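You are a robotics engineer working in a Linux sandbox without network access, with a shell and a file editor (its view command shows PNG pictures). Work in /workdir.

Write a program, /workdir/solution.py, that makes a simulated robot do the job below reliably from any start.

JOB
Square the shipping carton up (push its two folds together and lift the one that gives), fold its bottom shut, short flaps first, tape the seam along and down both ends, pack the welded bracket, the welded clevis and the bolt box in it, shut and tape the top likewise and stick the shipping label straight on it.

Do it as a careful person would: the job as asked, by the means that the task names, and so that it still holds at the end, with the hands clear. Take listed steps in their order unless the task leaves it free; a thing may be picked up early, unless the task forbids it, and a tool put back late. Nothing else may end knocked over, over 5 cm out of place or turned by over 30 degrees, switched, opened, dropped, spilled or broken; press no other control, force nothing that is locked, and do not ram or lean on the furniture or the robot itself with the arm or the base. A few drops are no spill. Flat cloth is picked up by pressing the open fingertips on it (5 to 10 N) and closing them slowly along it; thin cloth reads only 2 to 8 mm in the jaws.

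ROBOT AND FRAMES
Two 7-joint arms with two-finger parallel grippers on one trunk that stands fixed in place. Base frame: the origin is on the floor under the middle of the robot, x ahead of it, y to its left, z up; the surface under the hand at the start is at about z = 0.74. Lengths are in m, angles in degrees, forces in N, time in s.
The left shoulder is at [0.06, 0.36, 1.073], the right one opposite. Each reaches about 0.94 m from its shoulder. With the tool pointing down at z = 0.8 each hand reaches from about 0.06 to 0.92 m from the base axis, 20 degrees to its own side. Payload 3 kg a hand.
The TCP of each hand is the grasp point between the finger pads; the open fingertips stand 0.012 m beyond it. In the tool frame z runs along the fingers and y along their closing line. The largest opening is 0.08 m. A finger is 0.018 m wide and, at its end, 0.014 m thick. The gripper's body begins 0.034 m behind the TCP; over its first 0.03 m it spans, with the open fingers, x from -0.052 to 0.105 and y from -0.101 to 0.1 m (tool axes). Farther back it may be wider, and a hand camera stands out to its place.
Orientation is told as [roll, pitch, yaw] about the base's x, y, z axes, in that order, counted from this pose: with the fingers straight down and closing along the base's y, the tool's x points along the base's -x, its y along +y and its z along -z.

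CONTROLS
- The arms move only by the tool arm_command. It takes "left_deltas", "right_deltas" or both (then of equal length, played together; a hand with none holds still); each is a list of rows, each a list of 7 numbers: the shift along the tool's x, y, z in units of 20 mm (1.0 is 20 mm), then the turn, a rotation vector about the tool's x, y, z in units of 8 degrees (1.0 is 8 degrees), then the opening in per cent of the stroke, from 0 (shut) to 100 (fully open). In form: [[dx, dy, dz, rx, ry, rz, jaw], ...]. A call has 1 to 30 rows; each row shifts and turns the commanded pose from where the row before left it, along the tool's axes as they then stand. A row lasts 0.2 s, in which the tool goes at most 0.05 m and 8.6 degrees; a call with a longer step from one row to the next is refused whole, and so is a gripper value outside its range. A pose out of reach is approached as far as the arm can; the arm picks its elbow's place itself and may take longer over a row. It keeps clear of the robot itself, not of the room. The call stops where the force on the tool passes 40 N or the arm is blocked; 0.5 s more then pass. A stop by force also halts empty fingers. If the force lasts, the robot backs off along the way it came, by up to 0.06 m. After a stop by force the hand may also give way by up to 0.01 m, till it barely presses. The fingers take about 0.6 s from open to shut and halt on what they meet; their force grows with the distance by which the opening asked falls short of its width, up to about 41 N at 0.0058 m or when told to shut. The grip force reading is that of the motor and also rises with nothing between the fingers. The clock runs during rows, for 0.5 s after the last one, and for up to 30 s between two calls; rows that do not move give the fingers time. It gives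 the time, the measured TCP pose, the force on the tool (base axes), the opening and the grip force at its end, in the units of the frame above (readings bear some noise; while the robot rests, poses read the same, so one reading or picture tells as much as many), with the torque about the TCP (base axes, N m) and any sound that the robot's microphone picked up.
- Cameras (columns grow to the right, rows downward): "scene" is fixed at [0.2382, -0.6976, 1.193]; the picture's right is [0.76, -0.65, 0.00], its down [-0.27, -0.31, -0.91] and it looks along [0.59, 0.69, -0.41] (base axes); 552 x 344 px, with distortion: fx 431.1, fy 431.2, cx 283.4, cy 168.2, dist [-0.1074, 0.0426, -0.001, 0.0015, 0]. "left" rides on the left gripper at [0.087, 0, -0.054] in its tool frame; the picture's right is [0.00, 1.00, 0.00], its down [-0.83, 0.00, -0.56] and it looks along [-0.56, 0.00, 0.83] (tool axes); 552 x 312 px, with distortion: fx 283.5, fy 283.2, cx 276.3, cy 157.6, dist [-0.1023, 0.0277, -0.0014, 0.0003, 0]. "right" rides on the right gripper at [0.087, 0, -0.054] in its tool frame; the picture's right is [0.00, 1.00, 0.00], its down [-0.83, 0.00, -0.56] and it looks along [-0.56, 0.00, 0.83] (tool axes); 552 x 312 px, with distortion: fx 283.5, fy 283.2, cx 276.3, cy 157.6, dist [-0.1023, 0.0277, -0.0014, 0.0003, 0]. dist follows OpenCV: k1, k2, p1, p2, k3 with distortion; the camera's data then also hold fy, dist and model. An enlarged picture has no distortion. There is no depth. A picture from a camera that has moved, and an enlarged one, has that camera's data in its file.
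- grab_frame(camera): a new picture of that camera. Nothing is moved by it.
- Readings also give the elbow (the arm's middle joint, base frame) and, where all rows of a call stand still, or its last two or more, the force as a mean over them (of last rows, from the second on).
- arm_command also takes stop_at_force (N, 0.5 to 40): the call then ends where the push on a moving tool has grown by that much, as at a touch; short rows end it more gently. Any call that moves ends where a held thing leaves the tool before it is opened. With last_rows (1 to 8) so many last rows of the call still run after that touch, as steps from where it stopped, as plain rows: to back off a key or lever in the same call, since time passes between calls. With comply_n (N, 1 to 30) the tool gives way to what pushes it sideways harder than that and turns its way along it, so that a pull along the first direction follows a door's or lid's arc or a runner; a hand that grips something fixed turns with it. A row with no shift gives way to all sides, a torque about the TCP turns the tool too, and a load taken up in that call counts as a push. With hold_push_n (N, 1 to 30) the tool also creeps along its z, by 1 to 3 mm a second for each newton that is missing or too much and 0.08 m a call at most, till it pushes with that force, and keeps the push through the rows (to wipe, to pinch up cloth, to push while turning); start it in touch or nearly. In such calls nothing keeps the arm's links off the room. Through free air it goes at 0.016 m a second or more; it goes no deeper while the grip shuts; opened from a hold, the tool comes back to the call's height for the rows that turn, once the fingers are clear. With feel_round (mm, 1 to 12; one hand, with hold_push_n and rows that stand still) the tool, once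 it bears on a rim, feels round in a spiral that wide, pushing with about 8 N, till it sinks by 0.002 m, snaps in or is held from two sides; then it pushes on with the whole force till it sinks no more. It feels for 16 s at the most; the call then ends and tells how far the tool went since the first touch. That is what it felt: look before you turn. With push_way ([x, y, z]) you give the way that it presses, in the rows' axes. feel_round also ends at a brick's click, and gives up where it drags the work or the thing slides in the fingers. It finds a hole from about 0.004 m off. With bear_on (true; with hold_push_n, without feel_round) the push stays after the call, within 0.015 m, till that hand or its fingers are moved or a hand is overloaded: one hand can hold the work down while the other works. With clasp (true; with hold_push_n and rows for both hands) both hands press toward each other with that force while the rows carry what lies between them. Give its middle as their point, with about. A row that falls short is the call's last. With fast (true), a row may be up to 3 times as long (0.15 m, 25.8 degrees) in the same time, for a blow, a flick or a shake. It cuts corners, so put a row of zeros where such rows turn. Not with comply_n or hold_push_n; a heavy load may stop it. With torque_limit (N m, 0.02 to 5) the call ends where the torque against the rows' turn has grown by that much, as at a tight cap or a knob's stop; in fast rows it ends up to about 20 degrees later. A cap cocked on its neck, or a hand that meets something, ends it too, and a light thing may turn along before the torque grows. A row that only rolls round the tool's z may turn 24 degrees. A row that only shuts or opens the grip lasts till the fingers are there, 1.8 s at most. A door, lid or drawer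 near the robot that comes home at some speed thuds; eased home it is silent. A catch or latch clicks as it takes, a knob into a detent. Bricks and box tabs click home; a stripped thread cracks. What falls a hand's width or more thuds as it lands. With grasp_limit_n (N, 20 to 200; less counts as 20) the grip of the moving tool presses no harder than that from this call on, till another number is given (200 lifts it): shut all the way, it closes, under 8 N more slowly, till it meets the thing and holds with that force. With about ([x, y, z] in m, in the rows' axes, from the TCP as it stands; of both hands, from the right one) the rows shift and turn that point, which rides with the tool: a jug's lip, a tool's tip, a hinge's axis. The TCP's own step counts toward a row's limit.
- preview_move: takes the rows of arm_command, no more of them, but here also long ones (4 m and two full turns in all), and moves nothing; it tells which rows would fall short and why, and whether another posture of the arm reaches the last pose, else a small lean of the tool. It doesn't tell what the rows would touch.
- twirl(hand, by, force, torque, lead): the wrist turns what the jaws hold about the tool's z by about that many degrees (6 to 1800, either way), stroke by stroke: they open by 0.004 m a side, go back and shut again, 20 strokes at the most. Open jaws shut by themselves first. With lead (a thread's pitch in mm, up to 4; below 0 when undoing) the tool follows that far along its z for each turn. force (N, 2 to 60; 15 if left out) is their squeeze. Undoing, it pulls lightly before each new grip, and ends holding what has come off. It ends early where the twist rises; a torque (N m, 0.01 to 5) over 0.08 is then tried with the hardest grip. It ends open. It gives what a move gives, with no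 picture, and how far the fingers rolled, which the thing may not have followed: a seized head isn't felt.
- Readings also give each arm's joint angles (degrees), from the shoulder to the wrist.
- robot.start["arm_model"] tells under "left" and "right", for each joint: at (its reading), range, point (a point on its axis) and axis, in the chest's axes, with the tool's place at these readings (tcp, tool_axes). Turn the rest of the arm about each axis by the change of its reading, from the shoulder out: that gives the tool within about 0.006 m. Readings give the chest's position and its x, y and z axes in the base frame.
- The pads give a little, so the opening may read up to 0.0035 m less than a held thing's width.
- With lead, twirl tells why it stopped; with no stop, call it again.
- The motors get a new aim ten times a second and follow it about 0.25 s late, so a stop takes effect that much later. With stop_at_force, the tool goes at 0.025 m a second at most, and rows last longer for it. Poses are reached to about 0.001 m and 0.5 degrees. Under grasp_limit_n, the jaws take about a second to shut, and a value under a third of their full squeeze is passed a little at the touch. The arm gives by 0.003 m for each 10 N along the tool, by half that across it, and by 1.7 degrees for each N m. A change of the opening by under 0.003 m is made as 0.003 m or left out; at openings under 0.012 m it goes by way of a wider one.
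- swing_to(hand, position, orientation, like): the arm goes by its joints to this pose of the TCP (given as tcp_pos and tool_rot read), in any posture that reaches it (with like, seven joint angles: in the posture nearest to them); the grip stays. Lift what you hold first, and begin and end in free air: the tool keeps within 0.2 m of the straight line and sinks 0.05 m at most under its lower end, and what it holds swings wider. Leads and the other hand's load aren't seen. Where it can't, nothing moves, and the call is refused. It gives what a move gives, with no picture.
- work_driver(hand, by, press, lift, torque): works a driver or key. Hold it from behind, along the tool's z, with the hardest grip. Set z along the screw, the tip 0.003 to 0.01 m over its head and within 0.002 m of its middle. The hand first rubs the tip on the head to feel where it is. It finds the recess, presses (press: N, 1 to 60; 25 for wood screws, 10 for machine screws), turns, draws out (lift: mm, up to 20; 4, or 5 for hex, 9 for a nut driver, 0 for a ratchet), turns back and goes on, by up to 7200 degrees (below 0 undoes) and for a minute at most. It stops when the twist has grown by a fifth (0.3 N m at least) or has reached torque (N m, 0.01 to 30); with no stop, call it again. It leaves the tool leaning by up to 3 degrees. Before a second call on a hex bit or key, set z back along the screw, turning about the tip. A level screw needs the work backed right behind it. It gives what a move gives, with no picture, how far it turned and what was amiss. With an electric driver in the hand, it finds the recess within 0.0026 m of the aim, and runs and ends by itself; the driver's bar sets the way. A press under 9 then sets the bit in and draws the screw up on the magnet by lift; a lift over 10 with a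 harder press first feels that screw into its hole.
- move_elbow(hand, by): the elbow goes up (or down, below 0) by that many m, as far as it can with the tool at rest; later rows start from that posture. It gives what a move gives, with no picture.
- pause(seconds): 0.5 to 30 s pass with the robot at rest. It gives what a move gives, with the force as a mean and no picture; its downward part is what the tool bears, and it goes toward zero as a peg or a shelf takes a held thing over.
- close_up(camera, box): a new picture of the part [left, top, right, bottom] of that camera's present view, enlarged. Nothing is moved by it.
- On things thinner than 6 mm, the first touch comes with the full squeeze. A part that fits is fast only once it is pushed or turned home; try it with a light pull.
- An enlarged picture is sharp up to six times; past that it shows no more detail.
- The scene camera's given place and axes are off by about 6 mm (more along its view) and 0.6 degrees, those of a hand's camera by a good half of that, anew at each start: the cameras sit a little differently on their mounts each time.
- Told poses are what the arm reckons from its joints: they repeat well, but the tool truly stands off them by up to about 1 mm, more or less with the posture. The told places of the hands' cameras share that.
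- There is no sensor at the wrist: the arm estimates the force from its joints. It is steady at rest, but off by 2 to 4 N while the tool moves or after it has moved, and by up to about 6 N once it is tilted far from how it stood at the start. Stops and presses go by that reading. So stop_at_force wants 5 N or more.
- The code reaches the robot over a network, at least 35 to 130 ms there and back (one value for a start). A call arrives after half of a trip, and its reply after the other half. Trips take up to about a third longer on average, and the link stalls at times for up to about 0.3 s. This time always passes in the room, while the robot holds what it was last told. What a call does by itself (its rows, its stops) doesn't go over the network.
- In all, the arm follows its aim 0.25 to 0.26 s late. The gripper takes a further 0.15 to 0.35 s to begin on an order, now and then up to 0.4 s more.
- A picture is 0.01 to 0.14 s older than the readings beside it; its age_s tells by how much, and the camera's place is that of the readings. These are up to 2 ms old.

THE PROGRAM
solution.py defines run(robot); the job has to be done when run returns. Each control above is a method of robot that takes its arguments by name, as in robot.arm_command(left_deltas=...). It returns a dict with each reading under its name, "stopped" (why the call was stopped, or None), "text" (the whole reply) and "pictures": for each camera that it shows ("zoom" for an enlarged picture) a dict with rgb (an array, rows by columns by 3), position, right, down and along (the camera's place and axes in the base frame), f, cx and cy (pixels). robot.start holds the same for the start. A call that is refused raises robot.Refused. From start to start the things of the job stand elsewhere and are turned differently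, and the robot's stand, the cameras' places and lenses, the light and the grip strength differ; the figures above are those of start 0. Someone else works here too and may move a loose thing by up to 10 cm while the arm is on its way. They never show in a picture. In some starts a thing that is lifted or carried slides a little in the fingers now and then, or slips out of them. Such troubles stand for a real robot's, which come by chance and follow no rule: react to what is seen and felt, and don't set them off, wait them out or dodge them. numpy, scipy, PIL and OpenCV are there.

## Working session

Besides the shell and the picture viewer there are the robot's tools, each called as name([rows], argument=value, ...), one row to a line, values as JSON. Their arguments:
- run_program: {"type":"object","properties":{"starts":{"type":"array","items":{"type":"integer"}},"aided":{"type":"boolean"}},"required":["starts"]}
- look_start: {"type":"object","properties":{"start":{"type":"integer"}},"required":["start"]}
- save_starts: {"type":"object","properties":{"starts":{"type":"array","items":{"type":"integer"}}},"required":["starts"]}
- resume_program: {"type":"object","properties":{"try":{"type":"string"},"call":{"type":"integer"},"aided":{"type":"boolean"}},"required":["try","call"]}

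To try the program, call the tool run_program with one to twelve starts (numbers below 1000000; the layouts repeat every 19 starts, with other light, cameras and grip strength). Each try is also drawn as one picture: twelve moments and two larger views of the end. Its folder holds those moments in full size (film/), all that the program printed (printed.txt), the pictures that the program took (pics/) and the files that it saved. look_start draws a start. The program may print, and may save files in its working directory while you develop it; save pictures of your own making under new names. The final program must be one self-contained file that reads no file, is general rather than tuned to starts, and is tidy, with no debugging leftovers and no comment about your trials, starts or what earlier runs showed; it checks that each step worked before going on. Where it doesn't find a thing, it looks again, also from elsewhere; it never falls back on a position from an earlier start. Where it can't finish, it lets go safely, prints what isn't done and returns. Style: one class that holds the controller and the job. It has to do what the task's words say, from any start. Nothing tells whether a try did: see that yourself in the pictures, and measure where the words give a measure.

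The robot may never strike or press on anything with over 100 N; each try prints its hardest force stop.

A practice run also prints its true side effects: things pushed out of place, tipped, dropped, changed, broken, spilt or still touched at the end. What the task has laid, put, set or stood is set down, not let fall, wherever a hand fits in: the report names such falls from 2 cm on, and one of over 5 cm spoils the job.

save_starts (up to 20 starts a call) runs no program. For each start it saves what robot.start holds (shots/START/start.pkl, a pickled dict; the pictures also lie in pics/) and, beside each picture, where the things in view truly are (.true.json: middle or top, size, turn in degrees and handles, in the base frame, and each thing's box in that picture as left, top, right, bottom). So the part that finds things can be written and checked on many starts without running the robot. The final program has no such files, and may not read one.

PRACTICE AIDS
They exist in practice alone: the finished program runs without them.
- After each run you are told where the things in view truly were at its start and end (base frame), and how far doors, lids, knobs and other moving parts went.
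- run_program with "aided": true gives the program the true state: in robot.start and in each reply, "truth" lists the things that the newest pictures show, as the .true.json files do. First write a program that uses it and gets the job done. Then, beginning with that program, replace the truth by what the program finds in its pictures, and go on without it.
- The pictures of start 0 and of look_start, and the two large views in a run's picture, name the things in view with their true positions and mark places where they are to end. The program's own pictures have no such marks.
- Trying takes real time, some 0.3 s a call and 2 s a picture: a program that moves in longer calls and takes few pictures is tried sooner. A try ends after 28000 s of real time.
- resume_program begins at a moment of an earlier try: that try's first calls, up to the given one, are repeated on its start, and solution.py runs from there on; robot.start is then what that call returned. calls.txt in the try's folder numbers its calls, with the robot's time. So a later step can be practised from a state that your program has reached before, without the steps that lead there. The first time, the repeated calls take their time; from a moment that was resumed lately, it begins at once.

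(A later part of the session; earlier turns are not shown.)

```bash
cd /workdir; sed -n 60,250p src/c_vision.py; dev/build.sh final; awk 'length>120' solution.py | wc -l; grep -n 'open(\|print(\|truth\|start [0-9]' solution.py; cp solution.py /tmp/final_124.py
```

```text
        if name not in view:
            tint, light = view["tint"], view["light"]
            if name == "feeder":
                share = (0.9 - light) / 0.5 * (np.abs(cv2.blur(tint, (3, 3)) - [-0.08, 0.19]).max(axis=2) < 0.14)
            elif name == "label":
                share = cv2.morphologyEx((light - 0.3) / 0.6 * (tint[..., 1] > -0.1), cv2.MORPH_CLOSE, np.ones((5, 5)))
            else:
                r, b = TINTS[name]
                size = np.hypot(r, b)
                along, aside = tint @ [r / size, b / size], tint @ [b / size, -r / size]
                share = along / size * (np.abs(aside) < 0.08 + 0.25 * along)
            share = np.clip(share, 0, 1).astype(np.float32)
            if name not in ("card", "tape", "label"):
                inside = np.zeros(share.shape, np.uint8)
                for outline in self.blobs(share * view["open"]):
                    cv2.fillPoly(inside, [cv2.convexHull(outline) if name in ("bolt box", "feeder") else outline], 1)
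                share = np.maximum(share, cv2.erode(inside, np.ones((5, 5))))
            view[name] = share
        return view[name]

    @staticmethod
    def blobs(share):
        outlines = cv2.findContours((share > 0.5).astype(np.uint8), cv2.RETR_EXTERNAL, cv2.CHAIN_APPROX_SIMPLE)[0]
        return sorted((o for o in outlines if cv2.contourArea(o) > 80), key=cv2.contourArea, reverse=True)

    def cover(self, views, name, solids):
        """Pixels of the solids that show the colour, less those that don't."""
        return sum(((2 * self.colour(view, name) - 1) * view["open"])[self.paint(view, solids) > 0].sum()
                   for view in views)

    @staticmethod
    def silhouette(pixels, sizes):
        """Points along the outer outline of projected solids, as weights on their corners, with outward normals."""
        hulls = []
        for start, size in zip(np.cumsum([0] + sizes), sizes):
            first = start + cv2.convexHull(pixels[start:start + size].astype(np.float32), returnPoints=False).ravel()
            second = np.roll(first, -1)
            step = pixels[second] - pixels[first]
            length = np.linalg.norm(step, axis=1) + 1e-9
            normal = step[:, ::-1] * [1, -1] / length[:, None]
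            hulls.append((first, second, length, normal))
        first, second, length, normal = (np.concatenate(part) for part in zip(*hulls))
        counts = np.minimum(np.round(length / 4), 150).astype(int)
        edge = np.repeat(np.arange(len(first)), counts)
        share = (np.arange(len(edge)) - np.repeat(np.cumsum(counts) - counts, counts) + 0.5) / counts[edge]
        weights = np.zeros((len(edge), len(pixels)))
        weights[np.arange(len(edge)), first[edge]] = 1 - share
        weights[np.arange(len(edge)), second[edge]] = share
        beyond = weights @ pixels + 0.4 * normal[edge]
        outer = np.ones(len(edge), bool)
        for corners, _, _, normals in hulls:
            outer &= (beyond @ normals.T - (pixels[corners] * normals).sum(axis=1)).max(axis=1) > 0
        return weights[outer], normal[edge][outer]

    def edges(self, view, name, points, normals, reach):
        """For each outline point: is it in sight, how far out the colour ends, and how clear that edge is."""
        offsets = np.arange(-reach - 3, reach + 4)
        grid = (points[:, None] + normals[:, None] * offsets[:, None]).astype(np.float32)
        profile = cv2.remap(self.colour(view, name), grid, None, cv2.INTER_LINEAR)
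        free = cv2.remap(view["open"].astype(np.float32), grid, None, cv2.INTER_NEAREST)
        windows = np.lib.stride_tricks.sliding_window_view(profile, 7, axis=1)
        fall = windows @ [0.2, 0.4, 0.4, 0, -0.4, -0.4, -0.2] * free[:, :-6] * free[:, 6:]
        best = (fall * np.exp(-0.5 * (offsets[3:-3] / reach) ** 2)).argmax(axis=1)
        rows = np.arange(len(points))
        window = windows[rows, best]
        high, low = window[:, :3].max(axis=1), window[:, 4:].min(axis=1)
        fine = np.clip((window[:, 1:6] - low[:, None]) / (high - low + 1e-3)[:, None], 0, 1).sum(axis=1) - 2.5
        return free[:, reach] * free[:, reach + 6] > 0, best - reach + fine, fall[rows, best]

    def fit(self, views, name, model, guess, spread, calibrate=False):
        """The model's values that lay its outline on the colour's edges, and the share of the outline that matches."""
        count = len(guess)
        if calibrate:
            guess, spread = [*guess, *np.zeros(12)], [*spread, *np.tile([0.004] * 3 + [0.006] * 3, 2)]
        guess, spread = np.array(guess, float), np.array(spread, float)
        values, match = guess.copy(), 0.0
        for reach in (20, 12, 8, 5, 3, 3):
            trials = values + np.vstack([0 * spread, np.diag(spread) * 0.01])
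            shapes = [model(trial[:count]) for trial in trials]
            matrix, target, seen, hits = [np.eye(len(values))], [(guess - values) / spread], 0, 0
            for view in views:
                at = count + 6 * (view["side"] == "right")
                pixels = np.array([self.project(view, np.vstack(shape), trial[at:at + 6] if calibrate else None)
                                   for shape, trial in zip(shapes, trials)])
                weights, normals = self.silhouette(pixels[0], [len(solid) for solid in shapes[0]])
                if not len(weights):
                    continue
                visible, miss, clear = self.edges(view, name, weights @ pixels[0], normals, reach)
                good = visible & (clear > 0.35)
                trust = 0.4 * good / np.sqrt(1 + (3 * miss / reach) ** 2)
                slopes = ((weights @ (pixels[1:] - pixels[0])) * normals).sum(axis=2).T / 0.01
                matrix.append(slopes * trust[:, None])
                target.append(miss * trust)
                seen, hits = seen + visible.sum(), hits + (good & (np.abs(miss) < 2)).sum()
            values = values + spread * np.linalg.lstsq(np.vstack(matrix), np.concatenate(target), rcond=None)[0]
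            match = hits / max(seen, 25)
        return values, match

    def search(self, views, name, model, guesses, spread, keep=3):
        """Fits the few guesses that cover the colour best; gives the best fit."""
        guesses = sorted(guesses, key=lambda guess: -self.cover(views, name, model(guess)))[:keep]
        fits = [self.fit(views, name, model, guess, spread) for guess in guesses]
        return max(fits, key=lambda found: found[1] * max(self.cover(views, name, model(found[0])), 1),
                   default=(None, 0.0))

    def spots(self, views, name, height, farthest=1.0):
        """Where the colour's larger blobs lie on the work top."""
        found = []
        for view in views:
            for outline in self.blobs(self.colour(view, name) * view["open"])[:6]:
                moments = cv2.moments(outline)
                point = self.ground(view, (moments["m10"] / moments["m00"], moments["m01"] / moments["m00"]), height)
                if 0.45 < point[0] < farthest and -0.9 < point[1] < self.left_edge + 0.02:
                    found.append(point)
        return found

    def spot(self, views, name):
        """The place (x, y, heading) of a part, the gun or the feeder in these views, or None."""
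        middle = {"gun": (0.035, 0.009, 0.056), "feeder": (0.03, 0, 0.05)}.get(name, (0, 0, 0.018))
        headings = {"gun": range(-180, 180, 10), "feeder": range(-40, 41, 20)}.get(name, range(0, 180, 15))
        guesses = [(*(point - turn(UP, heading) @ middle)[:2], heading)
                   for point in self.spots(views, name, TABLE + middle[2]) for heading in headings]
        place, match = self.search(views, name, lambda p: placed(SHAPES[name], p), guesses, (0.03, 0.03, 20))
        self.tipped.pop(name, None)
        if name in PARTS and name in self.places and match < 0.68:
            return self.spot_tipped(views, name)
        if name == "gun" and self.gun_home is not None:
            if match < 0.6 or self.cover(views, name, placed(SHAPES[name][1:], place)) < 0:
                return self.spot_fallen_gun(views)
        return place if match > 0.5 else None

    def spot_tipped(self, views, name):
        """The middle and the long way of a part that shows whole near its last place but doesn't stand upright."""
        for view in views:
            for outline in self.blobs(self.colour(view, name) * view["open"])[:3]:
                points = np.float32([self.ground(view, pixel, TABLE + 0.02)[:2] for pixel in outline[:, 0]])
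                middle, size, heading = cv2.minAreaRect(points)
                if 0.04 < max(size) < 0.13 and min(size) > 0.02 and np.hypot(*(middle - self.places[name][:2])) < 0.25:
                    self.tipped[name] = "fallen over"
                    return np.array([*middle, heading + 90 * (size[0] < size[1])])
        return None

    def spot_fallen_gun(self, views):
        """The place of a gun that lies upturned or stands on edge, told as if it lay hub up with its roll there."""
        def model(values):
            x, y, heading, pitch, roll = values
            solids = [SHAPES["gun"][0], disc(*GUN_ROLL[:2], 0.051, (0.006, 0.054))]
            if roll > 135:  # The side plate hides the rest.
                solids = [np.minimum(solids[0], [-0.052, 1, 1]), np.clip(solids[1], [-1, 0.022, 0], [1, 1, 0.012])]
            rotation = turn(UP, heading) @ turn(way(-90), pitch) @ turn(way(0), roll)
            return placed([(solid - GUN_ROLL) @ rotation.T for solid in solids], (x, y, 0),
                          TABLE + 0.027 * (1 + abs(sin(roll))))

        def guesses(lie):
            handles = {heading: model((0, 0, heading, *lie))[0].mean(axis=0) for heading in range(-180, 180, 10)}
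            return [(*(point - handle)[:2], heading, *lie)
                    for point in self.spots(views, "gun", handles[0][2], 1.15) if point[1] < 0
                    for heading, handle in handles.items()]

        for view in views:
            view["gun or tape"] = np.maximum(self.colour(view, "gun"), self.colour(view, "tape"))
        fits = [self.search(views, "gun or tape", model, guesses(lie), (0.03, 0.03, 20, 3, 0.01))
                for lie in ((0, 180), (7, 90), (21, -90), (-5, -90), (-50, -90))]
        fits = [(values, match) for values, match in fits if match > 0.3
                and min(self.cover(views, name, [solid])
                        for name, solid in zip(("gun", "gun or tape"), model(values))) > 50]
        if not fits:
            return None
        values = max(fits, key=lambda found: found[1] * self.cover(views, "gun or tape", model(found[0])))[0]
        self.tipped["gun"] = "upturned" if values[4] > 135 else "on edge"
        return np.array([*(values[:2] - (turn(UP, values[2]) @ GUN_ROLL)[:2]), values[2]])

    def spot_flat(self, views):
        """The place of the flat carton in these views, or None."""
        guesses = [(point[0], point[1] + shift, heading, 2.0) for point in self.spots(views, "card", TABLE + 0.01)
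                   for heading in range(-135, -44, 10) for shift in (-0.04, 0, 0.04)]
        place, match = self.search(views, "card", lying_carton, guesses, (0.05, 0.05, 15, 0.05))
        return place if match > 0.55 else None

    def table_edge(self, views, inward, offsets, stretch):
        """The offset of the innermost straight line, beside the given stretch, where a bright top begins."""
        lines = offsets[:, None, None] * inward + stretch[:, None] * np.abs(np.cross(UP, inward)) + UP * TABLE
        steps = np.hstack([np.log(self.sample(view, view["light"], lines + inward * 0.007)
                                  / self.sample(view, view["light"], lines - inward * 0.007)) for view in views])
        rise = np.clip(np.nan_to_num(steps), -0.25, 0.25).sum(axis=1) / (np.isfinite(steps).sum(axis=1) + 10)
        rise = np.convolve(rise, np.hanning(9), "same")
        return offsets[(rise > 0.7 * rise.max()) & (rise >= np.roll(rise, 1))][-1]

0
1617:                print(f"Stopped, since {trouble}. Not done: " + ", ".join(name for name, _ in steps[index:]))
```

run_program(starts=[412,413,417,507,512,513,514,515,516,517,518,519])

```text
start 412: the program ran to its end; ended at 887 s after 406 calls; force stops 0; side effects: none; picture: runs/124_start412/film.png
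truly, at the start (base frame, m): shipping carton middle [0.713, -0.201, 0.742], turned -62.0 degrees; welded bracket middle [0.622, 0.031, 0.759], turned -163.0 degrees; shipping carton inside top [0.673, -0.222, 0.818], turned -62.0 degrees; welded clevis middle [0.607, 0.264, 0.759], turned 123.0 degrees; bolt box middle [0.594, 0.161, 0.756], turned 81.0 degrees; shipping label middle [0.778, 0.054, 0.815], turned -60.0 degrees; shipping carton left bottom flap middle [0.621, -0.21, 0.748], turned to 0.0 degrees (shut 90.0, open 0.0); shipping carton front bottom flap middle [0.634, -0.243, 0.742], turned to 0.0 degrees (shut 90.0, open 0.0); label feeder middle [0.8, 0.067, 0.777], turned -60.0 degrees; shipping carton left wall middle [0.696, -0.17, 0.748], turned to 2.0 degrees (shut 90.0, open 0.0); shipping carton back bottom flap middle [0.705, -0.375, 0.751], turned to 0.0 degrees (shut 90.0, open 0.0); shipping carton right bottom flap middle [0.725, -0.404, 0.744], turned to -0.0 degrees (shut 90.0, open 0.0); shipping carton back wall middle [0.784, -0.333, 0.751], turned to 178.0 degrees (shut 90.0, open 0.0); shipping carton left top flap middle [0.771, -0.13, 0.748], turned to 0.0 degrees (shut 90.0, open 0.0); shipping carton front top flap middle [0.791, -0.159, 0.742], turned to 0.0 degrees (shut 90.0, open 0.0)
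truly, at the end (base frame, m): shipping carton middle [0.664, -0.32, 0.792], turned 171.0 degrees; shipping label middle [0.675, -0.247, 0.845], turned -99.0 degrees; shipping carton front top flap middle [0.669, -0.282, 0.843], turned to 90.2 degrees (shut 90.0, open 0.0); shipping carton right top flap middle [0.599, -0.231, 0.839], turned to 89.9 degrees (shut 90.0, open 0.0); shipping carton right wall middle [0.561, -0.226, 0.792], turned to 87.4 degrees (shut 90.0, open 0.0); shipping carton back top flap middle [0.675, -0.205, 0.843], turned to 90.2 degrees (shut 90.0, open 0.0); red tape gun middle [0.756, -0.527, 0.769], turned 6.0 degrees; shipping carton front bottom flap middle [0.669, -0.282, 0.742], turned to 90.0 degrees (shut 90.0, open 0.0)
truly, parts that move: shipping carton left bottom flap turns from 90 (shut) to 0 (open) degrees: 0 at the start, 0 to 116.7 on the way, 89.7 at the end; shipping carton front bottom flap turns from 90 (shut) to 0 (open) degrees: 0 at the start, -1 to 90.3 on the way, 90 at the end; shipping carton left wall turns from 90 (shut) to 0 (open) degrees: 2 at the start, 2 to 135 on the way, 87.4 at the end; shipping carton back bottom flap turns from 90 (shut) to 0 (open) degrees: 0 at the start, -0.8 to 90.3 on the way, 90 at the end; shipping carton right bottom flap turns from 90 (shut) to 0 (open) degrees: -0 at the start, -0 to 119.9 on the way, 89.7 at the end; shipping carton back wall turns from 90 (shut) to 0 (open) degrees: 178 at the start, 45 to 178 on the way, 92.6 at the end; shipping carton left top flap turns from 90 (shut) to 0 (open) degrees: 0 at the start, 0 to 119.1 on the way, 89.9 at the end; shipping carton front top flap turns from 90 (shut) to 0 (open) degrees: 0 at the start, -142.6 to 90.3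 on the way, 90.2 at the end

start 413: the program ran to its end; ended at 868 s after 416 calls; force stops 0; side effects: none; picture: runs/124_start413/film.png
truly, at the start (base frame, m): shipping carton middle [0.73, -0.175, 0.742], turned -90.0 degrees; welded bracket middle [0.719, 0.241, 0.759], turned 88.0 degrees; shipping carton inside top [0.685, -0.175, 0.818], turned -90.0 degrees; welded clevis middle [0.661, 0.15, 0.759], turned 22.0 degrees; bolt box middle [0.608, 0.006, 0.756], turned 144.0 degrees; shipping label middle [0.82, 0.04, 0.815], turned -90.0 degrees; shipping carton back bottom flap middle [0.641, -0.325, 0.751], turned to 0.0 degrees (shut 90.0, open 0.0); shipping carton right bottom flap middle [0.645, -0.36, 0.744], turned to -0.0 degrees (shut 90.0, open 0.0); shipping carton back wall middle [0.73, -0.325, 0.751], turned to 178.0 degrees (shut 90.0, open 0.0); shipping carton right wall middle [0.73, -0.36, 0.744], turned to 2.0 degrees (shut 90.0, open 0.0); shipping carton front bottom flap middle [0.641, -0.175, 0.742], turned to 0.0 degrees (shut 90.0, open 0.0); shipping carton left bottom flap middle [0.645, -0.14, 0.748], turned to 0.0 degrees (shut 90.0, open 0.0); shipping carton back top flap middle [0.819, -0.325, 0.751], turned to 0.0 degrees (shut 90.0, open 0.0); shipping carton left wall middle [0.73, -0.14, 0.748], turned to 2.0 degrees (shut 90.0, open 0.0); red tape gun middle [0.744, -0.556, 0.769], turned 10.0 degrees; shipping carton front top flap middle [0.819, -0.175, 0.742], turned to 0.0 degrees (shut 90.0, open 0.0)
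truly, at the end (base frame, m): shipping carton middle [0.666, -0.332, 0.792], turned 172.0 degrees; shipping label middle [0.671, -0.256, 0.845], turned -99.0 degrees; shipping carton front top flap middle [0.672, -0.294, 0.843], turned to 90.2 degrees (shut 90.0, open 0.0); shipping carton right top flap middle [0.601, -0.244, 0.839], turned to 89.9 degrees (shut 90.0, open 0.0); shipping carton right wall middle [0.563, -0.24, 0.792], turned to 87.5 degrees (shut 90.0, open 0.0); shipping carton back top flap middle [0.676, -0.217, 0.843], turned to 90.2 degrees (shut 90.0, open 0.0); red tape gun middle [0.748, -0.554, 0.769], turned 10.0 degrees
truly, parts that move: shipping carton back bottom flap turns from 90 (shut) to 0 (open) degrees: 0 at the start, -1.5 to 90.3 on the way, 90 at the end; shipping carton right bottom flap turns from 90 (shut) to 0 (open) degrees: -0 at the start, -0 to 116.8 on the way, 89.7 at the end; shipping carton back wall turns from 90 (shut) to 0 (open) degrees: 178 at the start, 45 to 178 on the way, 92.5 at the end; shipping carton right wall turns from 90 (shut) to 0 (open) degrees: 2 at the start, 2 to 135 on the way, 87.5 at the end; shipping carton front bottom flap turns from 90 (shut) to 0 (open) degrees: 0 at the start, -1.5 to 90 on the way, 90 at the end; shipping carton left bottom flap turns from 90 (shut) to 0 (open) degrees: 0 at the start, 0 to 113.4 on the way, 89.7 at the end; shipping carton back top flap turns from 90 (shut) to 0 (open) degrees: 0 at the start, -143.6 to 90.3 on the way, 90.2 at the end; shipping carton left wall turns from 90 (shut) to 0 (open) degrees: 2 at the start, 2 to 135 on the way, 87.5 at the end

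start 417: the program ran to its end; ended at 853 s after 390 calls; force stops 0; side effects: none; picture: runs/124_start417/film.png
truly, at the start (base frame, m): shipping carton middle [0.73, -0.275, 0.742], turned -90.0 degrees; welded bracket middle [0.638, -0.13, 0.759], turned -179.0 degrees; shipping carton inside top [0.686, -0.275, 0.818], turned -90.0 degrees; welded clevis middle [0.626, 0.086, 0.759], turned -176.0 degrees; bolt box middle [0.709, -0.048, 0.756], turned -74.0 degrees; shipping label middle [0.82, -0.06, 0.815], turned -90.0 degrees; shipping carton back bottom flap middle [0.641, -0.425, 0.751], turned to 0.0 degrees (shut 90.0, open 0.0); shipping carton right bottom flap middle [0.645, -0.46, 0.744], turned to -0.0 degrees (shut 90.0, open 0.0); shipping carton front bottom flap middle [0.641, -0.275, 0.742], turned to 0.0 degrees (shut 90.0, open 0.0); shipping carton left bottom flap middle [0.645, -0.24, 0.748], turned to 0.0 degrees (shut 90.0, open 0.0); shipping carton back wall middle [0.73, -0.425, 0.751], turned to 178.0 degrees (shut 90.0, open 0.0); shipping carton right wall middle [0.73, -0.46, 0.744], turned to 2.0 degrees (shut 90.0, open 0.0); shipping carton left wall middle [0.73, -0.24, 0.748], turned to 2.0 degrees (shut 90.0, open 0.0)
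truly, at the end (base frame, m): shipping carton middle [0.667, -0.348, 0.792], turned 172.0 degrees; shipping label middle [0.677, -0.273, 0.845], turned -98.0 degrees; shipping carton front top flap middle [0.672, -0.311, 0.843], turned to 90.2 degrees (shut 90.0, open 0.0); shipping carton right top flap middle [0.602, -0.26, 0.839], turned to 89.9 degrees (shut 90.0, open 0.0); shipping carton right wall middle [0.564, -0.256, 0.792], turned to 87.4 degrees (shut 90.0, open 0.0); shipping carton back top flap middle [0.677, -0.233, 0.843], turned to 90.2 degrees (shut 90.0, open 0.0); shipping carton left top flap middle [0.747, -0.284, 0.839], turned to 89.9 degrees (shut 90.0, open 0.0); red tape gun middle [0.751, -0.657, 0.769], turned 9.0 degrees
truly, parts that move: shipping carton back bottom flap turns from 90 (shut) to 0 (open) degrees: 0 at the start, -1 to 90.3 on the way, 90 at the end; shipping carton right bottom flap turns from 90 (shut) to 0 (open) degrees: -0 at the start, -0 to 119.5 on the way, 89.7 at the end; shipping carton front bottom flap turns from 90 (shut) to 0 (open) degrees: 0 at the start, -1 to 90.3 on the way, 90 at the end; shipping carton left bottom flap turns from 90 (shut) to 0 (open) degrees: 0 at the start, 0 to 118.1 on the way, 89.7 at the end; shipping carton back wall turns from 90 (shut) to 0 (open) degrees: 178 at the start, 45 to 178 on the way, 92.6 at the end; shipping carton right wall turns from 90 (shut) to 0 (open) degrees: 2 at the start, 2 to 135 on the way, 87.4 at the end; shipping carton left wall turns from 90 (shut) to 0 (open) degrees: 2 at the start, 2 to 135 on the way, 87.4 at the end; shipping carton back top flap turns from 90 (shut) to 0 (open) degrees: 0 at the start, -142.6 to 90.3 on the way,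 90.2 at the end

start 507: the program ran to its end; ended at 875 s after 414 calls; force stops 0; side effects: welded bracket was let fall 2 cm into its place; picture: runs/124_start507/film.png
truly, at the start (base frame, m): shipping carton middle [0.713, -0.2, 0.742], turned -62.0 degrees; welded bracket middle [0.622, 0.031, 0.759], turned -163.0 degrees; shipping carton inside top [0.674, -0.221, 0.818], turned -62.0 degrees; welded clevis middle [0.607, 0.265, 0.759], turned 123.0 degrees; bolt box middle [0.594, 0.161, 0.756], turned 81.0 degrees; shipping label middle [0.778, 0.054, 0.815], turned -60.0 degrees; shipping carton left bottom flap middle [0.621, -0.21, 0.748], turned to 0.0 degrees (shut 90.0, open 0.0); shipping carton front bottom flap middle [0.635, -0.242, 0.742], turned to 0.0 degrees (shut 90.0, open 0.0); shipping carton left wall middle [0.696, -0.169, 0.748], turned to 2.0 degrees (shut 90.0, open 0.0); shipping carton back bottom flap middle [0.705, -0.374, 0.751], turned to 0.0 degrees (shut 90.0, open 0.0); shipping carton back wall middle [0.784, -0.332, 0.751], turned to 178.0 degrees (shut 90.0, open 0.0); shipping carton right bottom flap middle [0.726, -0.404, 0.744], turned to -0.0 degrees (shut 90.0, open 0.0); shipping carton left top flap middle [0.771, -0.129, 0.748], turned to 0.0 degrees (shut 90.0, open 0.0); shipping carton front top flap middle [0.791, -0.158, 0.742], turned to 0.0 degrees (shut 90.0, open 0.0); shipping carton back top flap middle [0.862, -0.29, 0.751], turned to 0.0 degrees (shut 90.0, open 0.0); label feeder middle [0.8, 0.067, 0.777], turned -60.0 degrees
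truly, at the end (base frame, m): shipping carton middle [0.663, -0.312, 0.792], turned 171.0 degrees; shipping label middle [0.67, -0.236, 0.845], turned -99.0 degrees; shipping carton front top flap middle [0.668, -0.274, 0.843], turned to 90.2 degrees (shut 90.0, open 0.0); shipping carton right top flap middle [0.599, -0.223, 0.839], turned to 89.9 degrees (shut 90.0, open 0.0); shipping carton right wall middle [0.561, -0.218, 0.792], turned to 87.4 degrees (shut 90.0, open 0.0); red tape gun middle [0.754, -0.529, 0.769], turned 6.0 degrees; shipping carton back top flap middle [0.674, -0.197, 0.843], turned to 90.2 degrees (shut 90.0, open 0.0)
truly, parts that move: shipping carton left bottom flap turns from 90 (shut) to 0 (open) degrees: 0 at the start, 0 to 117.3 on the way, 89.7 at the end; shipping carton front bottom flap turns from 90 (shut) to 0 (open) degrees: 0 at the start, -2 to 90.3 on the way, 90 at the end; shipping carton left wall turns from 90 (shut) to 0 (open) degrees: 2 at the start, 2 to 135 on the way, 87.4 at the end; shipping carton back bottom flap turns from 90 (shut) to 0 (open) degrees: 0 at the start, -1.5 to 90.3 on the way, 90 at the end; shipping carton back wall turns from 90 (shut) to 0 (open) degrees: 178 at the start, 45 to 178 on the way, 92.6 at the end; shipping carton right bottom flap turns from 90 (shut) to 0 (open) degrees: -0 at the start, -0 to 119.6 on the way, 89.7 at the end; shipping carton left top flap turns from 90 (shut) to 0 (open) degrees: 0 at the start, 0 to 119.4 on the way, 89.9 at the end; shipping carton front top flap turns from 90 (shut) to 0 (open) degrees: 0 at the start, -142.8 to 90.3 on the way, 90.2 at the end

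start 512: the program ran to its end; ended at 838 s after 391 calls; force stops 0; side effects: none; picture: runs/124_start512/film.png
truly, at the start (base frame, m): shipping carton middle [0.73, -0.275, 0.742], turned -90.0 degrees; welded bracket middle [0.638, -0.13, 0.759], turned -179.0 degrees; shipping carton inside top [0.686, -0.275, 0.818], turned -90.0 degrees; welded clevis middle [0.626, 0.086, 0.759], turned -176.0 degrees; bolt box middle [0.709, -0.048, 0.756], turned -74.0 degrees; shipping label middle [0.82, -0.06, 0.815], turned -90.0 degrees; label feeder middle [0.846, -0.06, 0.777], turned -90.0 degrees; shipping carton left bottom flap middle [0.645, -0.24, 0.748], turned to 0.0 degrees (shut 90.0, open 0.0); shipping carton front bottom flap middle [0.641, -0.275, 0.742], turned to 0.0 degrees (shut 90.0, open 0.0); shipping carton back bottom flap middle [0.641, -0.425, 0.751], turned to 0.0 degrees (shut 90.0, open 0.0); shipping carton left wall middle [0.73, -0.24, 0.748], turned to 2.0 degrees (shut 90.0, open 0.0); shipping carton right bottom flap middle [0.645, -0.46, 0.744], turned to -0.0 degrees (shut 90.0, open 0.0); shipping carton left top flap middle [0.815, -0.24, 0.748], turned to 0.0 degrees (shut 90.0, open 0.0); shipping carton back wall middle [0.73, -0.425, 0.751], turned to 178.0 degrees (shut 90.0, open 0.0)
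truly, at the end (base frame, m): shipping carton middle [0.668, -0.349, 0.792], turned 173.0 degrees; shipping label middle [0.673, -0.274, 0.845], turned -97.0 degrees; shipping carton front top flap middle [0.673, -0.311, 0.843], turned to 90.2 degrees (shut 90.0, open 0.0); shipping carton right top flap middle [0.602, -0.261, 0.839], turned to 89.9 degrees (shut 90.0, open 0.0); shipping carton right wall middle [0.564, -0.258, 0.792], turned to 87.4 degrees (shut 90.0, open 0.0); shipping carton back top flap middle [0.677, -0.234, 0.843], turned to 90.2 degrees (shut 90.0, open 0.0); shipping carton left top flap middle [0.748, -0.283, 0.839], turned to 89.9 degrees (shut 90.0, open 0.0); red tape gun middle [0.754, -0.654, 0.769], turned 10.0 degrees; shipping carton back wall middle [0.681, -0.196, 0.792], turned to 92.6 degrees (shut 90.0, open 0.0)
truly, parts that move: shipping carton left bottom flap turns from 90 (shut) to 0 (open) degrees: 0 at the start, 0 to 117.2 on the way, 89.7 at the end; shipping carton front bottom flap turns from 90 (shut) to 0 (open) degrees: 0 at the start, -1.1 to 90.3 on the way, 90 at the end; shipping carton back bottom flap turns from 90 (shut) to 0 (open) degrees: 0 at the start, -1.4 to 90.3 on the way, 90 at the end; shipping carton left wall turns from 90 (shut) to 0 (open) degrees: 2 at the start, 2 to 135 on the way, 87.4 at the end; shipping carton right bottom flap turns from 90 (shut) to 0 (open) degrees: -0 at the start, -0 to 119 on the way, 89.7 at the end; shipping carton left top flap turns from 90 (shut) to 0 (open) degrees: 0 at the start, 0 to 118.4 on the way, 89.9 at the end; shipping carton back wall turns from 90 (shut) to 0 (open) degrees: 178 at the start, 45 to 178 on the way, 92.6 at the end; shipping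 carton right wall turns from 90 (shut) to 0 (open) degrees: 2 at the start, 2 to 135 on the way, 87.4 at the end

start 513: the program ran to its end; ended at 871 s after 413 calls; force stops 0; side effects: none; picture: runs/124_start513/film.png
truly, at the start (base frame, m): shipping carton middle [0.73, -0.075, 0.742], turned -90.0 degrees; welded bracket middle [0.712, 0.127, 0.759], turned -101.0 degrees; shipping carton inside top [0.685, -0.075, 0.818], turned -90.0 degrees; welded clevis middle [0.706, 0.284, 0.759], turned 32.0 degrees; bolt box middle [0.587, 0.106, 0.756], turned 147.0 degrees; shipping label middle [0.82, 0.14, 0.815], turned -90.0 degrees; shipping carton back bottom flap middle [0.641, -0.225, 0.751], turned to 0.0 degrees (shut 90.0, open 0.0); shipping carton right bottom flap middle [0.645, -0.26, 0.744], turned to -0.0 degrees (shut 90.0, open 0.0); shipping carton back wall middle [0.73, -0.225, 0.751], turned to 178.0 degrees (shut 90.0, open 0.0); shipping carton right wall middle [0.73, -0.26, 0.744], turned to 2.0 degrees (shut 90.0, open 0.0); label feeder middle [0.846, 0.14, 0.777], turned -90.0 degrees; shipping carton back top flap middle [0.819, -0.225, 0.751], turned to 0.0 degrees (shut 90.0, open 0.0); shipping carton front bottom flap middle [0.641, -0.075, 0.742], turned to 0.0 degrees (shut 90.0, open 0.0); shipping carton right top flap middle [0.815, -0.26, 0.744], turned to -0.0 degrees (shut 90.0, open 0.0); shipping carton left bottom flap middle [0.645, -0.04, 0.748], turned to 0.0 degrees (shut 90.0, open 0.0); red tape gun middle [0.744, -0.456, 0.769], turned 10.0 degrees
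truly, at the end (base frame, m): shipping carton middle [0.67, -0.258, 0.792], turned 172.0 degrees; shipping label middle [0.682, -0.181, 0.845], turned -98.0 degrees; shipping carton front top flap middle [0.675, -0.22, 0.843], turned to 90.2 degrees (shut 90.0, open 0.0); red tape gun middle [0.75, -0.454, 0.769], turned 10.0 degrees; shipping carton right top flap middle [0.604, -0.17, 0.839], turned to 90.0 degrees (shut 90.0, open 0.0); shipping carton right wall middle [0.566, -0.166, 0.792], turned to 87.4 degrees (shut 90.0, open 0.0)
truly, parts that move: shipping carton back bottom flap turns from 90 (shut) to 0 (open) degrees: 0 at the start, -2.4 to 90.3 on the way, 90 at the end; shipping carton right bottom flap turns from 90 (shut) to 0 (open) degrees: -0 at the start, -0 to 119.1 on the way, 89.7 at the end; shipping carton back wall turns from 90 (shut) to 0 (open) degrees: 178 at the start, 45 to 178 on the way, 92.6 at the end; shipping carton right wall turns from 90 (shut) to 0 (open) degrees: 2 at the start, 2 to 135 on the way, 87.4 at the end; shipping carton back top flap turns from 90 (shut) to 0 (open) degrees: 0 at the start, -143.3 to 90.3 on the way, 90.3 at the end; shipping carton front bottom flap turns from 90 (shut) to 0 (open) degrees: 0 at the start, -1.5 to 90.3 on the way, 90 at the end; shipping carton right top flap turns from 90 (shut) to 0 (open) degrees: -0 at the start, -0 to 119.8 on the way, 90 at the end; shipping carton left bottom flap turns from 90 (shut) to 0 (open) degrees: 0 at the start, 0 to 110.7 on the way, 89.7 at the end

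start 514: the program ran to its end; ended at 889 s after 447 calls; force stops 0; side effects: welded bracket was let fall 2 cm into its place; picture: runs/124_start514/film.png
truly, at the start (base frame, m): shipping carton middle [0.743, -0.088, 0.742], turned -95.0 degrees; welded bracket middle [0.848, 0.288, 0.759], turned -32.0 degrees; shipping carton inside top [0.699, -0.083, 0.818], turned -95.0 degrees; welded clevis middle [0.751, 0.363, 0.759], turned -174.0 degrees; bolt box middle [0.693, 0.172, 0.756], turned 154.0 degrees; shipping label middle [0.893, 0.136, 0.815], turned -80.0 degrees; shipping carton back bottom flap middle [0.64, -0.228, 0.751], turned to 0.0 degrees (shut 90.0, open 0.0); shipping carton back wall middle [0.729, -0.237, 0.751], turned to 178.0 degrees (shut 90.0, open 0.0); shipping carton front bottom flap middle [0.655, -0.079, 0.742], turned to 0.0 degrees (shut 90.0, open 0.0); shipping carton left bottom flap middle [0.662, -0.045, 0.748], turned to 0.0 degrees (shut 90.0, open 0.0); shipping carton left wall middle [0.747, -0.053, 0.748], turned to 2.0 degrees (shut 90.0, open 0.0); shipping carton back top flap middle [0.817, -0.245, 0.751], turned to 0.0 degrees (shut 90.0, open 0.0); shipping carton front top flap middle [0.832, -0.096, 0.742], turned to 0.0 degrees (shut 90.0, open 0.0); shipping carton left top flap middle [0.831, -0.061, 0.748], turned to 0.0 degrees (shut 90.0, open 0.0); red tape gun middle [0.817, -0.503, 0.769], turned -17.0 degrees
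truly, at the end (base frame, m): shipping carton middle [0.661, -0.271, 0.792], turned 171.0 degrees; shipping label middle [0.676, -0.197, 0.845], turned -100.0 degrees; shipping carton front top flap middle [0.668, -0.233, 0.843], turned to 90.2 degrees (shut 90.0, open 0.0); shipping carton right top flap middle [0.598, -0.181, 0.839], turned to 89.9 degrees (shut 90.0, open 0.0); shipping carton right wall middle [0.56, -0.176, 0.792], turned to 87.4 degrees (shut 90.0, open 0.0); shipping carton left top flap middle [0.743, -0.208, 0.839], turned to 89.9 degrees (shut 90.0, open 0.0); shipping carton back top flap middle [0.674, -0.156, 0.843], turned to 90.2 degrees (shut 90.0, open 0.0)
truly, parts that move: shipping carton back bottom flap turns from 90 (shut) to 0 (open) degrees: 0 at the start, -0.7 to 90.3 on the way, 90 at the end; shipping carton back wall turns from 90 (shut) to 0 (open) degrees: 178 at the start, 45 to 178 on the way, 92.6 at the end; shipping carton front bottom flap turns from 90 (shut) to 0 (open) degrees: 0 at the start, -1.7 to 90.3 on the way, 90 at the end; shipping carton left bottom flap turns from 90 (shut) to 0 (open) degrees: 0 at the start, 0 to 118.1 on the way, 89.7 at the end; shipping carton left wall turns from 90 (shut) to 0 (open) degrees: 2 at the start, 2 to 135 on the way, 87.4 at the end; shipping carton back top flap turns from 90 (shut) to 0 (open) degrees: 0 at the start, -144.3 to 90.3 on the way, 90.2 at the end; shipping carton front top flap turns from 90 (shut) to 0 (open) degrees: 0 at the start, -141.8 to 90.3 on the way, 90.2 at the end; shipping carton left top flap turns from 90 (shut) to 0 (open) degrees: 0 at the start, 0 to 117.8 on the way, 89.9 at the end

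start 515: the program ran to its end; ended at 884 s after 415 calls; force stops 1, the hardest at 40 N; side effects: welded clevis was let fall 2 cm into its place; picture: runs/124_start515/film.png
truly, at the start (base frame, m): shipping carton middle [0.779, -0.292, 0.742], turned -101.0 degrees; welded bracket middle [0.726, -0.062, 0.759], turned -101.0 degrees; shipping carton inside top [0.735, -0.284, 0.818], turned -101.0 degrees; welded clevis middle [0.606, 0.076, 0.759], turned -38.0 degrees; bolt box middle [0.615, -0.074, 0.756], turned 27.0 degrees; shipping label middle [0.82, -0.06, 0.815], turned -90.0 degrees; label feeder middle [0.846, -0.06, 0.777], turned -90.0 degrees; shipping carton back bottom flap middle [0.664, -0.423, 0.751], turned to 0.0 degrees (shut 90.0, open 0.0); shipping carton right bottom flap middle [0.661, -0.458, 0.744], turned to -0.0 degrees (shut 90.0, open 0.0); shipping carton front bottom flap middle [0.692, -0.276, 0.742], turned to 0.0 degrees (shut 90.0, open 0.0); shipping carton left bottom flap middle [0.702, -0.242, 0.748], turned to 0.0 degrees (shut 90.0, open 0.0)
truly, at the end (base frame, m): shipping carton middle [0.664, -0.348, 0.792], turned 172.0 degrees; shipping label middle [0.676, -0.273, 0.845], turned -98.0 degrees; shipping carton front top flap middle [0.669, -0.31, 0.843], turned to 90.2 degrees (shut 90.0, open 0.0); shipping carton right top flap middle [0.598, -0.26, 0.839], turned to 89.9 degrees (shut 90.0, open 0.0); shipping carton right wall middle [0.56, -0.256, 0.792], turned to 87.4 degrees (shut 90.0, open 0.0); shipping carton back top flap middle [0.673, -0.233, 0.843], turned to 90.2 degrees (shut 90.0, open 0.0); shipping carton left top flap middle [0.744, -0.283, 0.839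], turned to 89.9 degrees (shut 90.0, open 0.0); red tape gun middle [0.752, -0.65, 0.769], turned 10.0 degrees; shipping carton back wall middle [0.679, -0.195, 0.792], turned to 92.6 degrees (shut 90.0, open 0.0); shipping carton left wall middle [0.782, -0.287, 0.792], turned to 87.4 degrees (shut 90.0, open 0.0)
truly, parts that move: shipping carton back bottom flap turns from 90 (shut) to 0 (open) degrees: 0 at the start, -1.1 to 90.3 on the way, 90 at the end; shipping carton right bottom flap turns from 90 (shut) to 0 (open) degrees: -0 at the start, -0 to 116.7 on the way, 89.7 at the end; shipping carton front bottom flap turns from 90 (shut) to 0 (open) degrees: 0 at the start, -1.2 to 90.3 on the way, 90 at the end; shipping carton left bottom flap turns from 90 (shut) to 0 (open) degrees: 0 at the start, 0 to 119.2 on the way, 89.7 at the end; shipping carton back wall turns from 90 (shut) to 0 (open) degrees: 178 at the start, 45 to 178 on the way, 92.6 at the end; shipping carton left wall turns from 90 (shut) to 0 (open) degrees: 2 at the start, 2 to 135 on the way, 87.4 at the end; shipping carton back top flap turns from 90 (shut) to 0 (open) degrees: 0 at the start, -143.2 to 90.3 on the way, 90.2 at the end; shipping carton front top flap turns from 90 (shut) to 0 (open) degrees: 0 at the start, -142.5 to 90.3 on the way, 90.2 at the end

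start 516: the program ran to its end; ended at 1474 s after 735 calls; force stops 0; side effects: none; picture: runs/124_start516/film.png
truly, at the start (base frame, m): shipping carton middle [0.73, -0.175, 0.742], turned -90.0 degrees; welded bracket middle [0.704, -0.008, 0.759], turned 169.0 degrees; shipping carton inside top [0.685, -0.175, 0.818], turned -90.0 degrees; welded clevis middle [0.646, 0.166, 0.759], turned 1.0 degrees; bolt box middle [0.571, 0.069, 0.756], turned -69.0 degrees; shipping label middle [0.82, 0.04, 0.815], turned -90.0 degrees; shipping carton back bottom flap middle [0.641, -0.325, 0.751], turned to 0.0 degrees (shut 90.0, open 0.0); shipping carton right bottom flap middle [0.645, -0.36, 0.744], turned to -0.0 degrees (shut 90.0, open 0.0); shipping carton front bottom flap middle [0.641, -0.175, 0.742], turned to 0.0 degrees (shut 90.0, open 0.0); shipping carton back wall middle [0.73, -0.325, 0.751], turned to 178.0 degrees (shut 90.0, open 0.0); shipping carton right wall middle [0.73, -0.36, 0.744], turned to 2.0 degrees (shut 90.0, open 0.0); shipping carton left bottom flap middle [0.645, -0.14, 0.748], turned to 0.0 degrees (shut 90.0, open 0.0); shipping carton left wall middle [0.73, -0.14, 0.748], turned to 2.0 degrees (shut 90.0, open 0.0); shipping carton back top flap middle [0.819, -0.325, 0.751], turned to 0.0 degrees (shut 90.0, open 0.0); shipping carton right top flap middle [0.815, -0.36, 0.744], turned to -0.0 degrees (shut 90.0, open 0.0); red tape gun middle [0.744, -0.556, 0.769], turned 10.0 degrees
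truly, at the end (base frame, m): shipping carton middle [0.541, -0.171, 0.792], turned 112.0 degrees; welded bracket middle [0.655, -0.168, 0.766], turned 112.0 degrees; welded clevis middle [0.595, -0.189, 0.766], turned -69.0 degrees; bolt box middle [0.594, -0.092, 0.763], turned 112.0 degrees; shipping label middle [0.82, 0.04, 0.815], turned -90.0 degrees; shipping carton front top flap middle [0.512, -0.183, 0.865], turned to -54.6 degrees (shut 90.0, open 0.0); shipping carton left top flap middle [0.638, -0.209, 0.845], turned to 80.5 degrees (shut 90.0, open 0.0); shipping carton left wall middle [0.653, -0.244, 0.792], turned to 87.5 degrees (shut 90.0, open 0.0); red tape gun middle [0.801, -0.549, 0.769], turned 16.0 degrees
truly, parts that move: shipping carton back bottom flap turns from 90 (shut) to 0 (open) degrees: 0 at the start, -2.4 to 90.3 on the way, 90 at the end; shipping carton right bottom flap turns from 90 (shut) to 0 (open) degrees: -0 at the start, -0 to 118.5 on the way, 89.7 at the end; shipping carton front bottom flap turns from 90 (shut) to 0 (open) degrees: 0 at the start, -1.7 to 90.3 on the way, 90 at the end; shipping carton back wall turns from 90 (shut) to 0 (open) degrees: 178 at the start, 45 to 178 on the way, 92.5 at the end; shipping carton right wall turns from 90 (shut) to 0 (open) degrees: 2 at the start, 2 to 135 on the way, 87.5 at the end; shipping carton left bottom flap turns from 90 (shut) to 0 (open) degrees: 0 at the start, 0 to 109.6 on the way, 89.7 at the end; shipping carton left wall turns from 90 (shut) to 0 (open) degrees: 2 at the start, 2 to 135 on the way, 87.5 at the end; shipping carton back top flap turns from 90 (shut) to 0 (open) degrees: 0 at the start, -141.7 to 90.3 on the way, 29.9 at the end
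Stopped, since a pose is out of reach. Not done: tape the top, stick the label on

start 517: the program ran to its end; ended at 903 s after 434 calls; force stops 0; side effects: none; picture: runs/124_start517/film.png
truly, at the start (base frame, m): shipping carton middle [0.697, -0.172, 0.742], turned -73.0 degrees; welded bracket middle [0.654, 0.191, 0.759], turned -88.0 degrees; shipping carton inside top [0.654, -0.185, 0.818], turned -73.0 degrees; welded clevis middle [0.767, 0.252, 0.759], turned -128.0 degrees; bolt box middle [0.582, 0.013, 0.756], turned -92.0 degrees; shipping label middle [0.743, 0.062, 0.815], turned -118.0 degrees; shipping carton back bottom flap middle [0.656, -0.342, 0.751], turned to 0.0 degrees (shut 90.0, open 0.0); shipping carton front bottom flap middle [0.612, -0.198, 0.742], turned to 0.0 degrees (shut 90.0, open 0.0); shipping carton right bottom flap middle [0.67, -0.374, 0.744], turned to -0.0 degrees (shut 90.0, open 0.0); shipping carton left bottom flap middle [0.605, -0.164, 0.748], turned to 0.0 degrees (shut 90.0, open 0.0); shipping carton back wall middle [0.741, -0.315, 0.751], turned to 178.0 degrees (shut 90.0, open 0.0); shipping carton right wall middle [0.751, -0.349, 0.744], turned to 2.0 degrees (shut 90.0, open 0.0); shipping carton left wall middle [0.686, -0.139, 0.748], turned to 2.0 degrees (shut 90.0, open 0.0); shipping carton back top flap middle [0.826, -0.289, 0.751], turned to 0.0 degrees (shut 90.0, open 0.0); label feeder middle [0.766, 0.05, 0.777], turned -118.0 degrees; shipping carton right top flap middle [0.832, -0.324, 0.744], turned to -0.0 degrees (shut 90.0, open 0.0)
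truly, at the end (base frame, m): shipping carton middle [0.664, -0.341, 0.792], turned 172.0 degrees; shipping label middle [0.67, -0.265, 0.845], turned -99.0 degrees; shipping carton front top flap middle [0.67, -0.303, 0.843], turned to 90.2 degrees (shut 90.0, open 0.0); shipping carton right top flap middle [0.6, -0.252, 0.839], turned to 89.9 degrees (shut 90.0, open 0.0); shipping carton right wall middle [0.562, -0.248, 0.792], turned to 87.4 degrees (shut 90.0, open 0.0); shipping carton back top flap middle [0.675, -0.226, 0.843], turned to 90.2 degrees (shut 90.0, open 0.0); shipping carton left top flap middle [0.745, -0.277, 0.839], turned to 89.9 degrees (shut 90.0, open 0.0); red tape gun middle [0.746, -0.564, 0.769], turned 29.0 degrees; shipping carton front bottom flap middle [0.67, -0.303, 0.742], turned to 90.0 degrees (shut 90.0, open 0.0)
truly, parts that move: shipping carton back bottom flap turns from 90 (shut) to 0 (open) degrees: 0 at the start, -1.5 to 90.3 on the way, 90 at the end; shipping carton front bottom flap turns from 90 (shut) to 0 (open) degrees: 0 at the start, -1.5 to 90.3 on the way, 90 at the end; shipping carton right bottom flap turns from 90 (shut) to 0 (open) degrees: -0 at the start, -0 to 117.5 on the way, 89.7 at the end; shipping carton left bottom flap turns from 90 (shut) to 0 (open) degrees: 0 at the start, 0 to 115.4 on the way, 89.7 at the end; shipping carton back wall turns from 90 (shut) to 0 (open) degrees: 178 at the start, 45 to 178 on the way, 92.6 at the end; shipping carton right wall turns from 90 (shut) to 0 (open) degrees: 2 at the start, 2 to 135 on the way, 87.4 at the end; shipping carton left wall turns from 90 (shut) to 0 (open) degrees: 2 at the start, 2 to 135 on the way, 87.4 at the end; shipping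 carton back top flap turns from 90 (shut) to 0 (open) degrees: 0 at the start, -141.9 to 90.3 on the way, 90.2 at the end

start 518: the program ran to its end; ended at 1509 s after 763 calls; force stops 0; side effects: none; picture: runs/124_start518/film.png
truly, at the start (base frame, m): shipping carton middle [0.713, -0.323, 0.742], turned -73.0 degrees; welded bracket middle [0.687, -0.113, 0.759], turned -3.0 degrees; shipping carton inside top [0.67, -0.336, 0.818], turned -73.0 degrees; welded clevis middle [0.78, 0.083, 0.759], turned 149.0 degrees; bolt box middle [0.718, -0.015, 0.756], turned 123.0 degrees; shipping label middle [0.852, -0.087, 0.815], turned -106.0 degrees; shipping carton left bottom flap middle [0.621, -0.314, 0.748], turned to 0.0 degrees (shut 90.0, open 0.0); shipping carton front bottom flap middle [0.628, -0.349, 0.742], turned to 0.0 degrees (shut 90.0, open 0.0); shipping carton back bottom flap middle [0.671, -0.493, 0.751], turned to 0.0 degrees (shut 90.0, open 0.0); shipping carton left wall middle [0.702, -0.29, 0.748], turned to 2.0 degrees (shut 90.0, open 0.0); shipping carton right bottom flap middle [0.685, -0.525, 0.744], turned to -0.0 degrees (shut 90.0, open 0.0); shipping carton back wall middle [0.756, -0.467, 0.751], turned to 178.0 degrees (shut 90.0, open 0.0); shipping carton right wall middle [0.767, -0.5, 0.744], turned to 2.0 degrees (shut 90.0, open 0.0); shipping carton left top flap middle [0.783, -0.265, 0.748], turned to 0.0 degrees (shut 90.0, open 0.0); shipping carton front top flap middle [0.797, -0.297, 0.742], turned to 0.0 degrees (shut 90.0, open 0.0)
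truly, at the end (base frame, m): shipping carton middle [0.558, -0.227, 0.792], turned 128.0 degrees; welded clevis middle [0.618, -0.231, 0.766], turned 128.0 degrees; shipping label middle [0.852, -0.087, 0.815], turned -106.0 degrees; shipping carton front top flap middle [0.575, -0.214, 0.875], turned to 32.3 degrees (shut 90.0, open 0.0); shipping carton left top flap middle [0.661, -0.236, 0.84], turned to 88.3 degrees (shut 90.0, open 0.0); shipping carton left wall middle [0.686, -0.266, 0.792], turned to 87.5 degrees (shut 90.0, open 0.0); shipping carton back top flap middle [0.66, -0.14, 0.875], turned to 32.7 degrees (shut 90.0, open 0.0); shipping carton left bottom flap middle [0.661, -0.236, 0.745], turned to 89.7 degrees (shut 90.0, open 0.0)
truly, parts that move: shipping carton left bottom flap turns from 90 (shut) to 0 (open) degrees: 0 at the start, 0 to 116.8 on the way, 89.7 at the end; shipping carton front bottom flap turns from 90 (shut) to 0 (open) degrees: 0 at the start, -1.4 to 90.3 on the way, 90 at the end; shipping carton back bottom flap turns from 90 (shut) to 0 (open) degrees: 0 at the start, -1.3 to 90.3 on the way, 90 at the end; shipping carton left wall turns from 90 (shut) to 0 (open) degrees: 2 at the start, 2 to 135 on the way, 87.5 at the end; shipping carton right bottom flap turns from 90 (shut) to 0 (open) degrees: -0 at the start, -0 to 117.4 on the way, 89.7 at the end; shipping carton back wall turns from 90 (shut) to 0 (open) degrees: 178 at the start, 45 to 178 on the way, 92.5 at the end; shipping carton right wall turns from 90 (shut) to 0 (open) degrees: 2 at the start, 2 to 135 on the way, 87.5 at the end; shipping carton left top flap turns from 90 (shut) to 0 (open) degrees: 0 at the start, 0 to 118.2 on the way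, 88.3 at the end
Stopped, since a pose is out of reach. Not done: tape the top, stick the label on

start 519: the program ran to its end; ended at 844 s after 396 calls; force stops 0; side effects: none; picture: runs/124_start519/film.png
truly, at the start (base frame, m): shipping carton middle [0.675, -0.211, 0.742], turned -101.0 degrees; welded bracket middle [0.672, 0.165, 0.759], turned -119.0 degrees; shipping carton inside top [0.631, -0.202, 0.818], turned -101.0 degrees; welded clevis middle [0.675, -0.002, 0.759], turned 35.0 degrees; bolt box middle [0.816, 0.178, 0.756], turned 114.0 degrees; shipping label middle [0.83, -0.02, 0.815], turned -109.0 degrees; shipping carton back bottom flap middle [0.559, -0.341, 0.751], turned to 0.0 degrees (shut 90.0, open 0.0); shipping carton right bottom flap middle [0.556, -0.376, 0.744], turned to -0.0 degrees (shut 90.0, open 0.0); shipping carton front bottom flap middle [0.588, -0.194, 0.742], turned to 0.0 degrees (shut 90.0, open 0.0); shipping carton back wall middle [0.646, -0.358, 0.751], turned to 178.0 degrees (shut 90.0, open 0.0); shipping carton left bottom flap middle [0.598, -0.16, 0.748], turned to 0.0 degrees (shut 90.0, open 0.0); shipping carton right wall middle [0.639, -0.393, 0.744], turned to 2.0 degrees (shut 90.0, open 0.0); shipping carton left wall middle [0.682, -0.177, 0.748], turned to 2.0 degrees (shut 90.0, open 0.0); shipping carton back top flap middle [0.733, -0.375, 0.751], turned to 0.0 degrees (shut 90.0, open 0.0); shipping carton right top flap middle [0.722, -0.409, 0.744], turned to -0.0 degrees (shut 90.0, open 0.0); shipping carton front top flap middle [0.762, -0.228, 0.742], turned to 0.0 degrees (shut 90.0, open 0.0)
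truly, at the end (base frame, m): shipping carton middle [0.668, -0.348, 0.792], turned 172.0 degrees; shipping label middle [0.674, -0.272, 0.845], turned -98.0 degrees; shipping carton front top flap middle [0.673, -0.311, 0.843], turned to 90.2 degrees (shut 90.0, open 0.0); shipping carton right top flap middle [0.602, -0.26, 0.839], turned to 89.9 degrees (shut 90.0, open 0.0); shipping carton right wall middle [0.564, -0.256, 0.792], turned to 87.4 degrees (shut 90.0, open 0.0); shipping carton back top flap middle [0.677, -0.233, 0.843], turned to 90.2 degrees (shut 90.0, open 0.0); shipping carton left top flap middle [0.748, -0.284, 0.839], turned to 89.9 degrees (shut 90.0, open 0.0); red tape gun middle [0.75, -0.568, 0.769], turned 29.0 degrees
truly, parts that move: shipping carton back bottom flap turns from 90 (shut) to 0 (open) degrees: 0 at the start, -1.5 to 90.3 on the way, 90 at the end; shipping carton right bottom flap turns from 90 (shut) to 0 (open) degrees: -0 at the start, -0 to 119.3 on the way, 89.7 at the end; shipping carton front bottom flap turns from 90 (shut) to 0 (open) degrees: 0 at the start, -1.5 to 90.3 on the way, 90 at the end; shipping carton back wall turns from 90 (shut) to 0 (open) degrees: 178 at the start, 45 to 178 on the way, 92.6 at the end; shipping carton left bottom flap turns from 90 (shut) to 0 (open) degrees: 0 at the start, 0 to 114.1 on the way, 89.7 at the end; shipping carton right wall turns from 90 (shut) to 0 (open) degrees: 2 at the start, 2 to 135 on the way, 87.4 at the end; shipping carton left wall turns from 90 (shut) to 0 (open) degrees: 2 at the start, 2 to 135 on the way, 87.4 at the end; shipping carton back top flap turns from 90 (shut) to 0 (open) degrees: 0 at the start, -143.8 to 90.3 on the way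, 90.2 at the end
```

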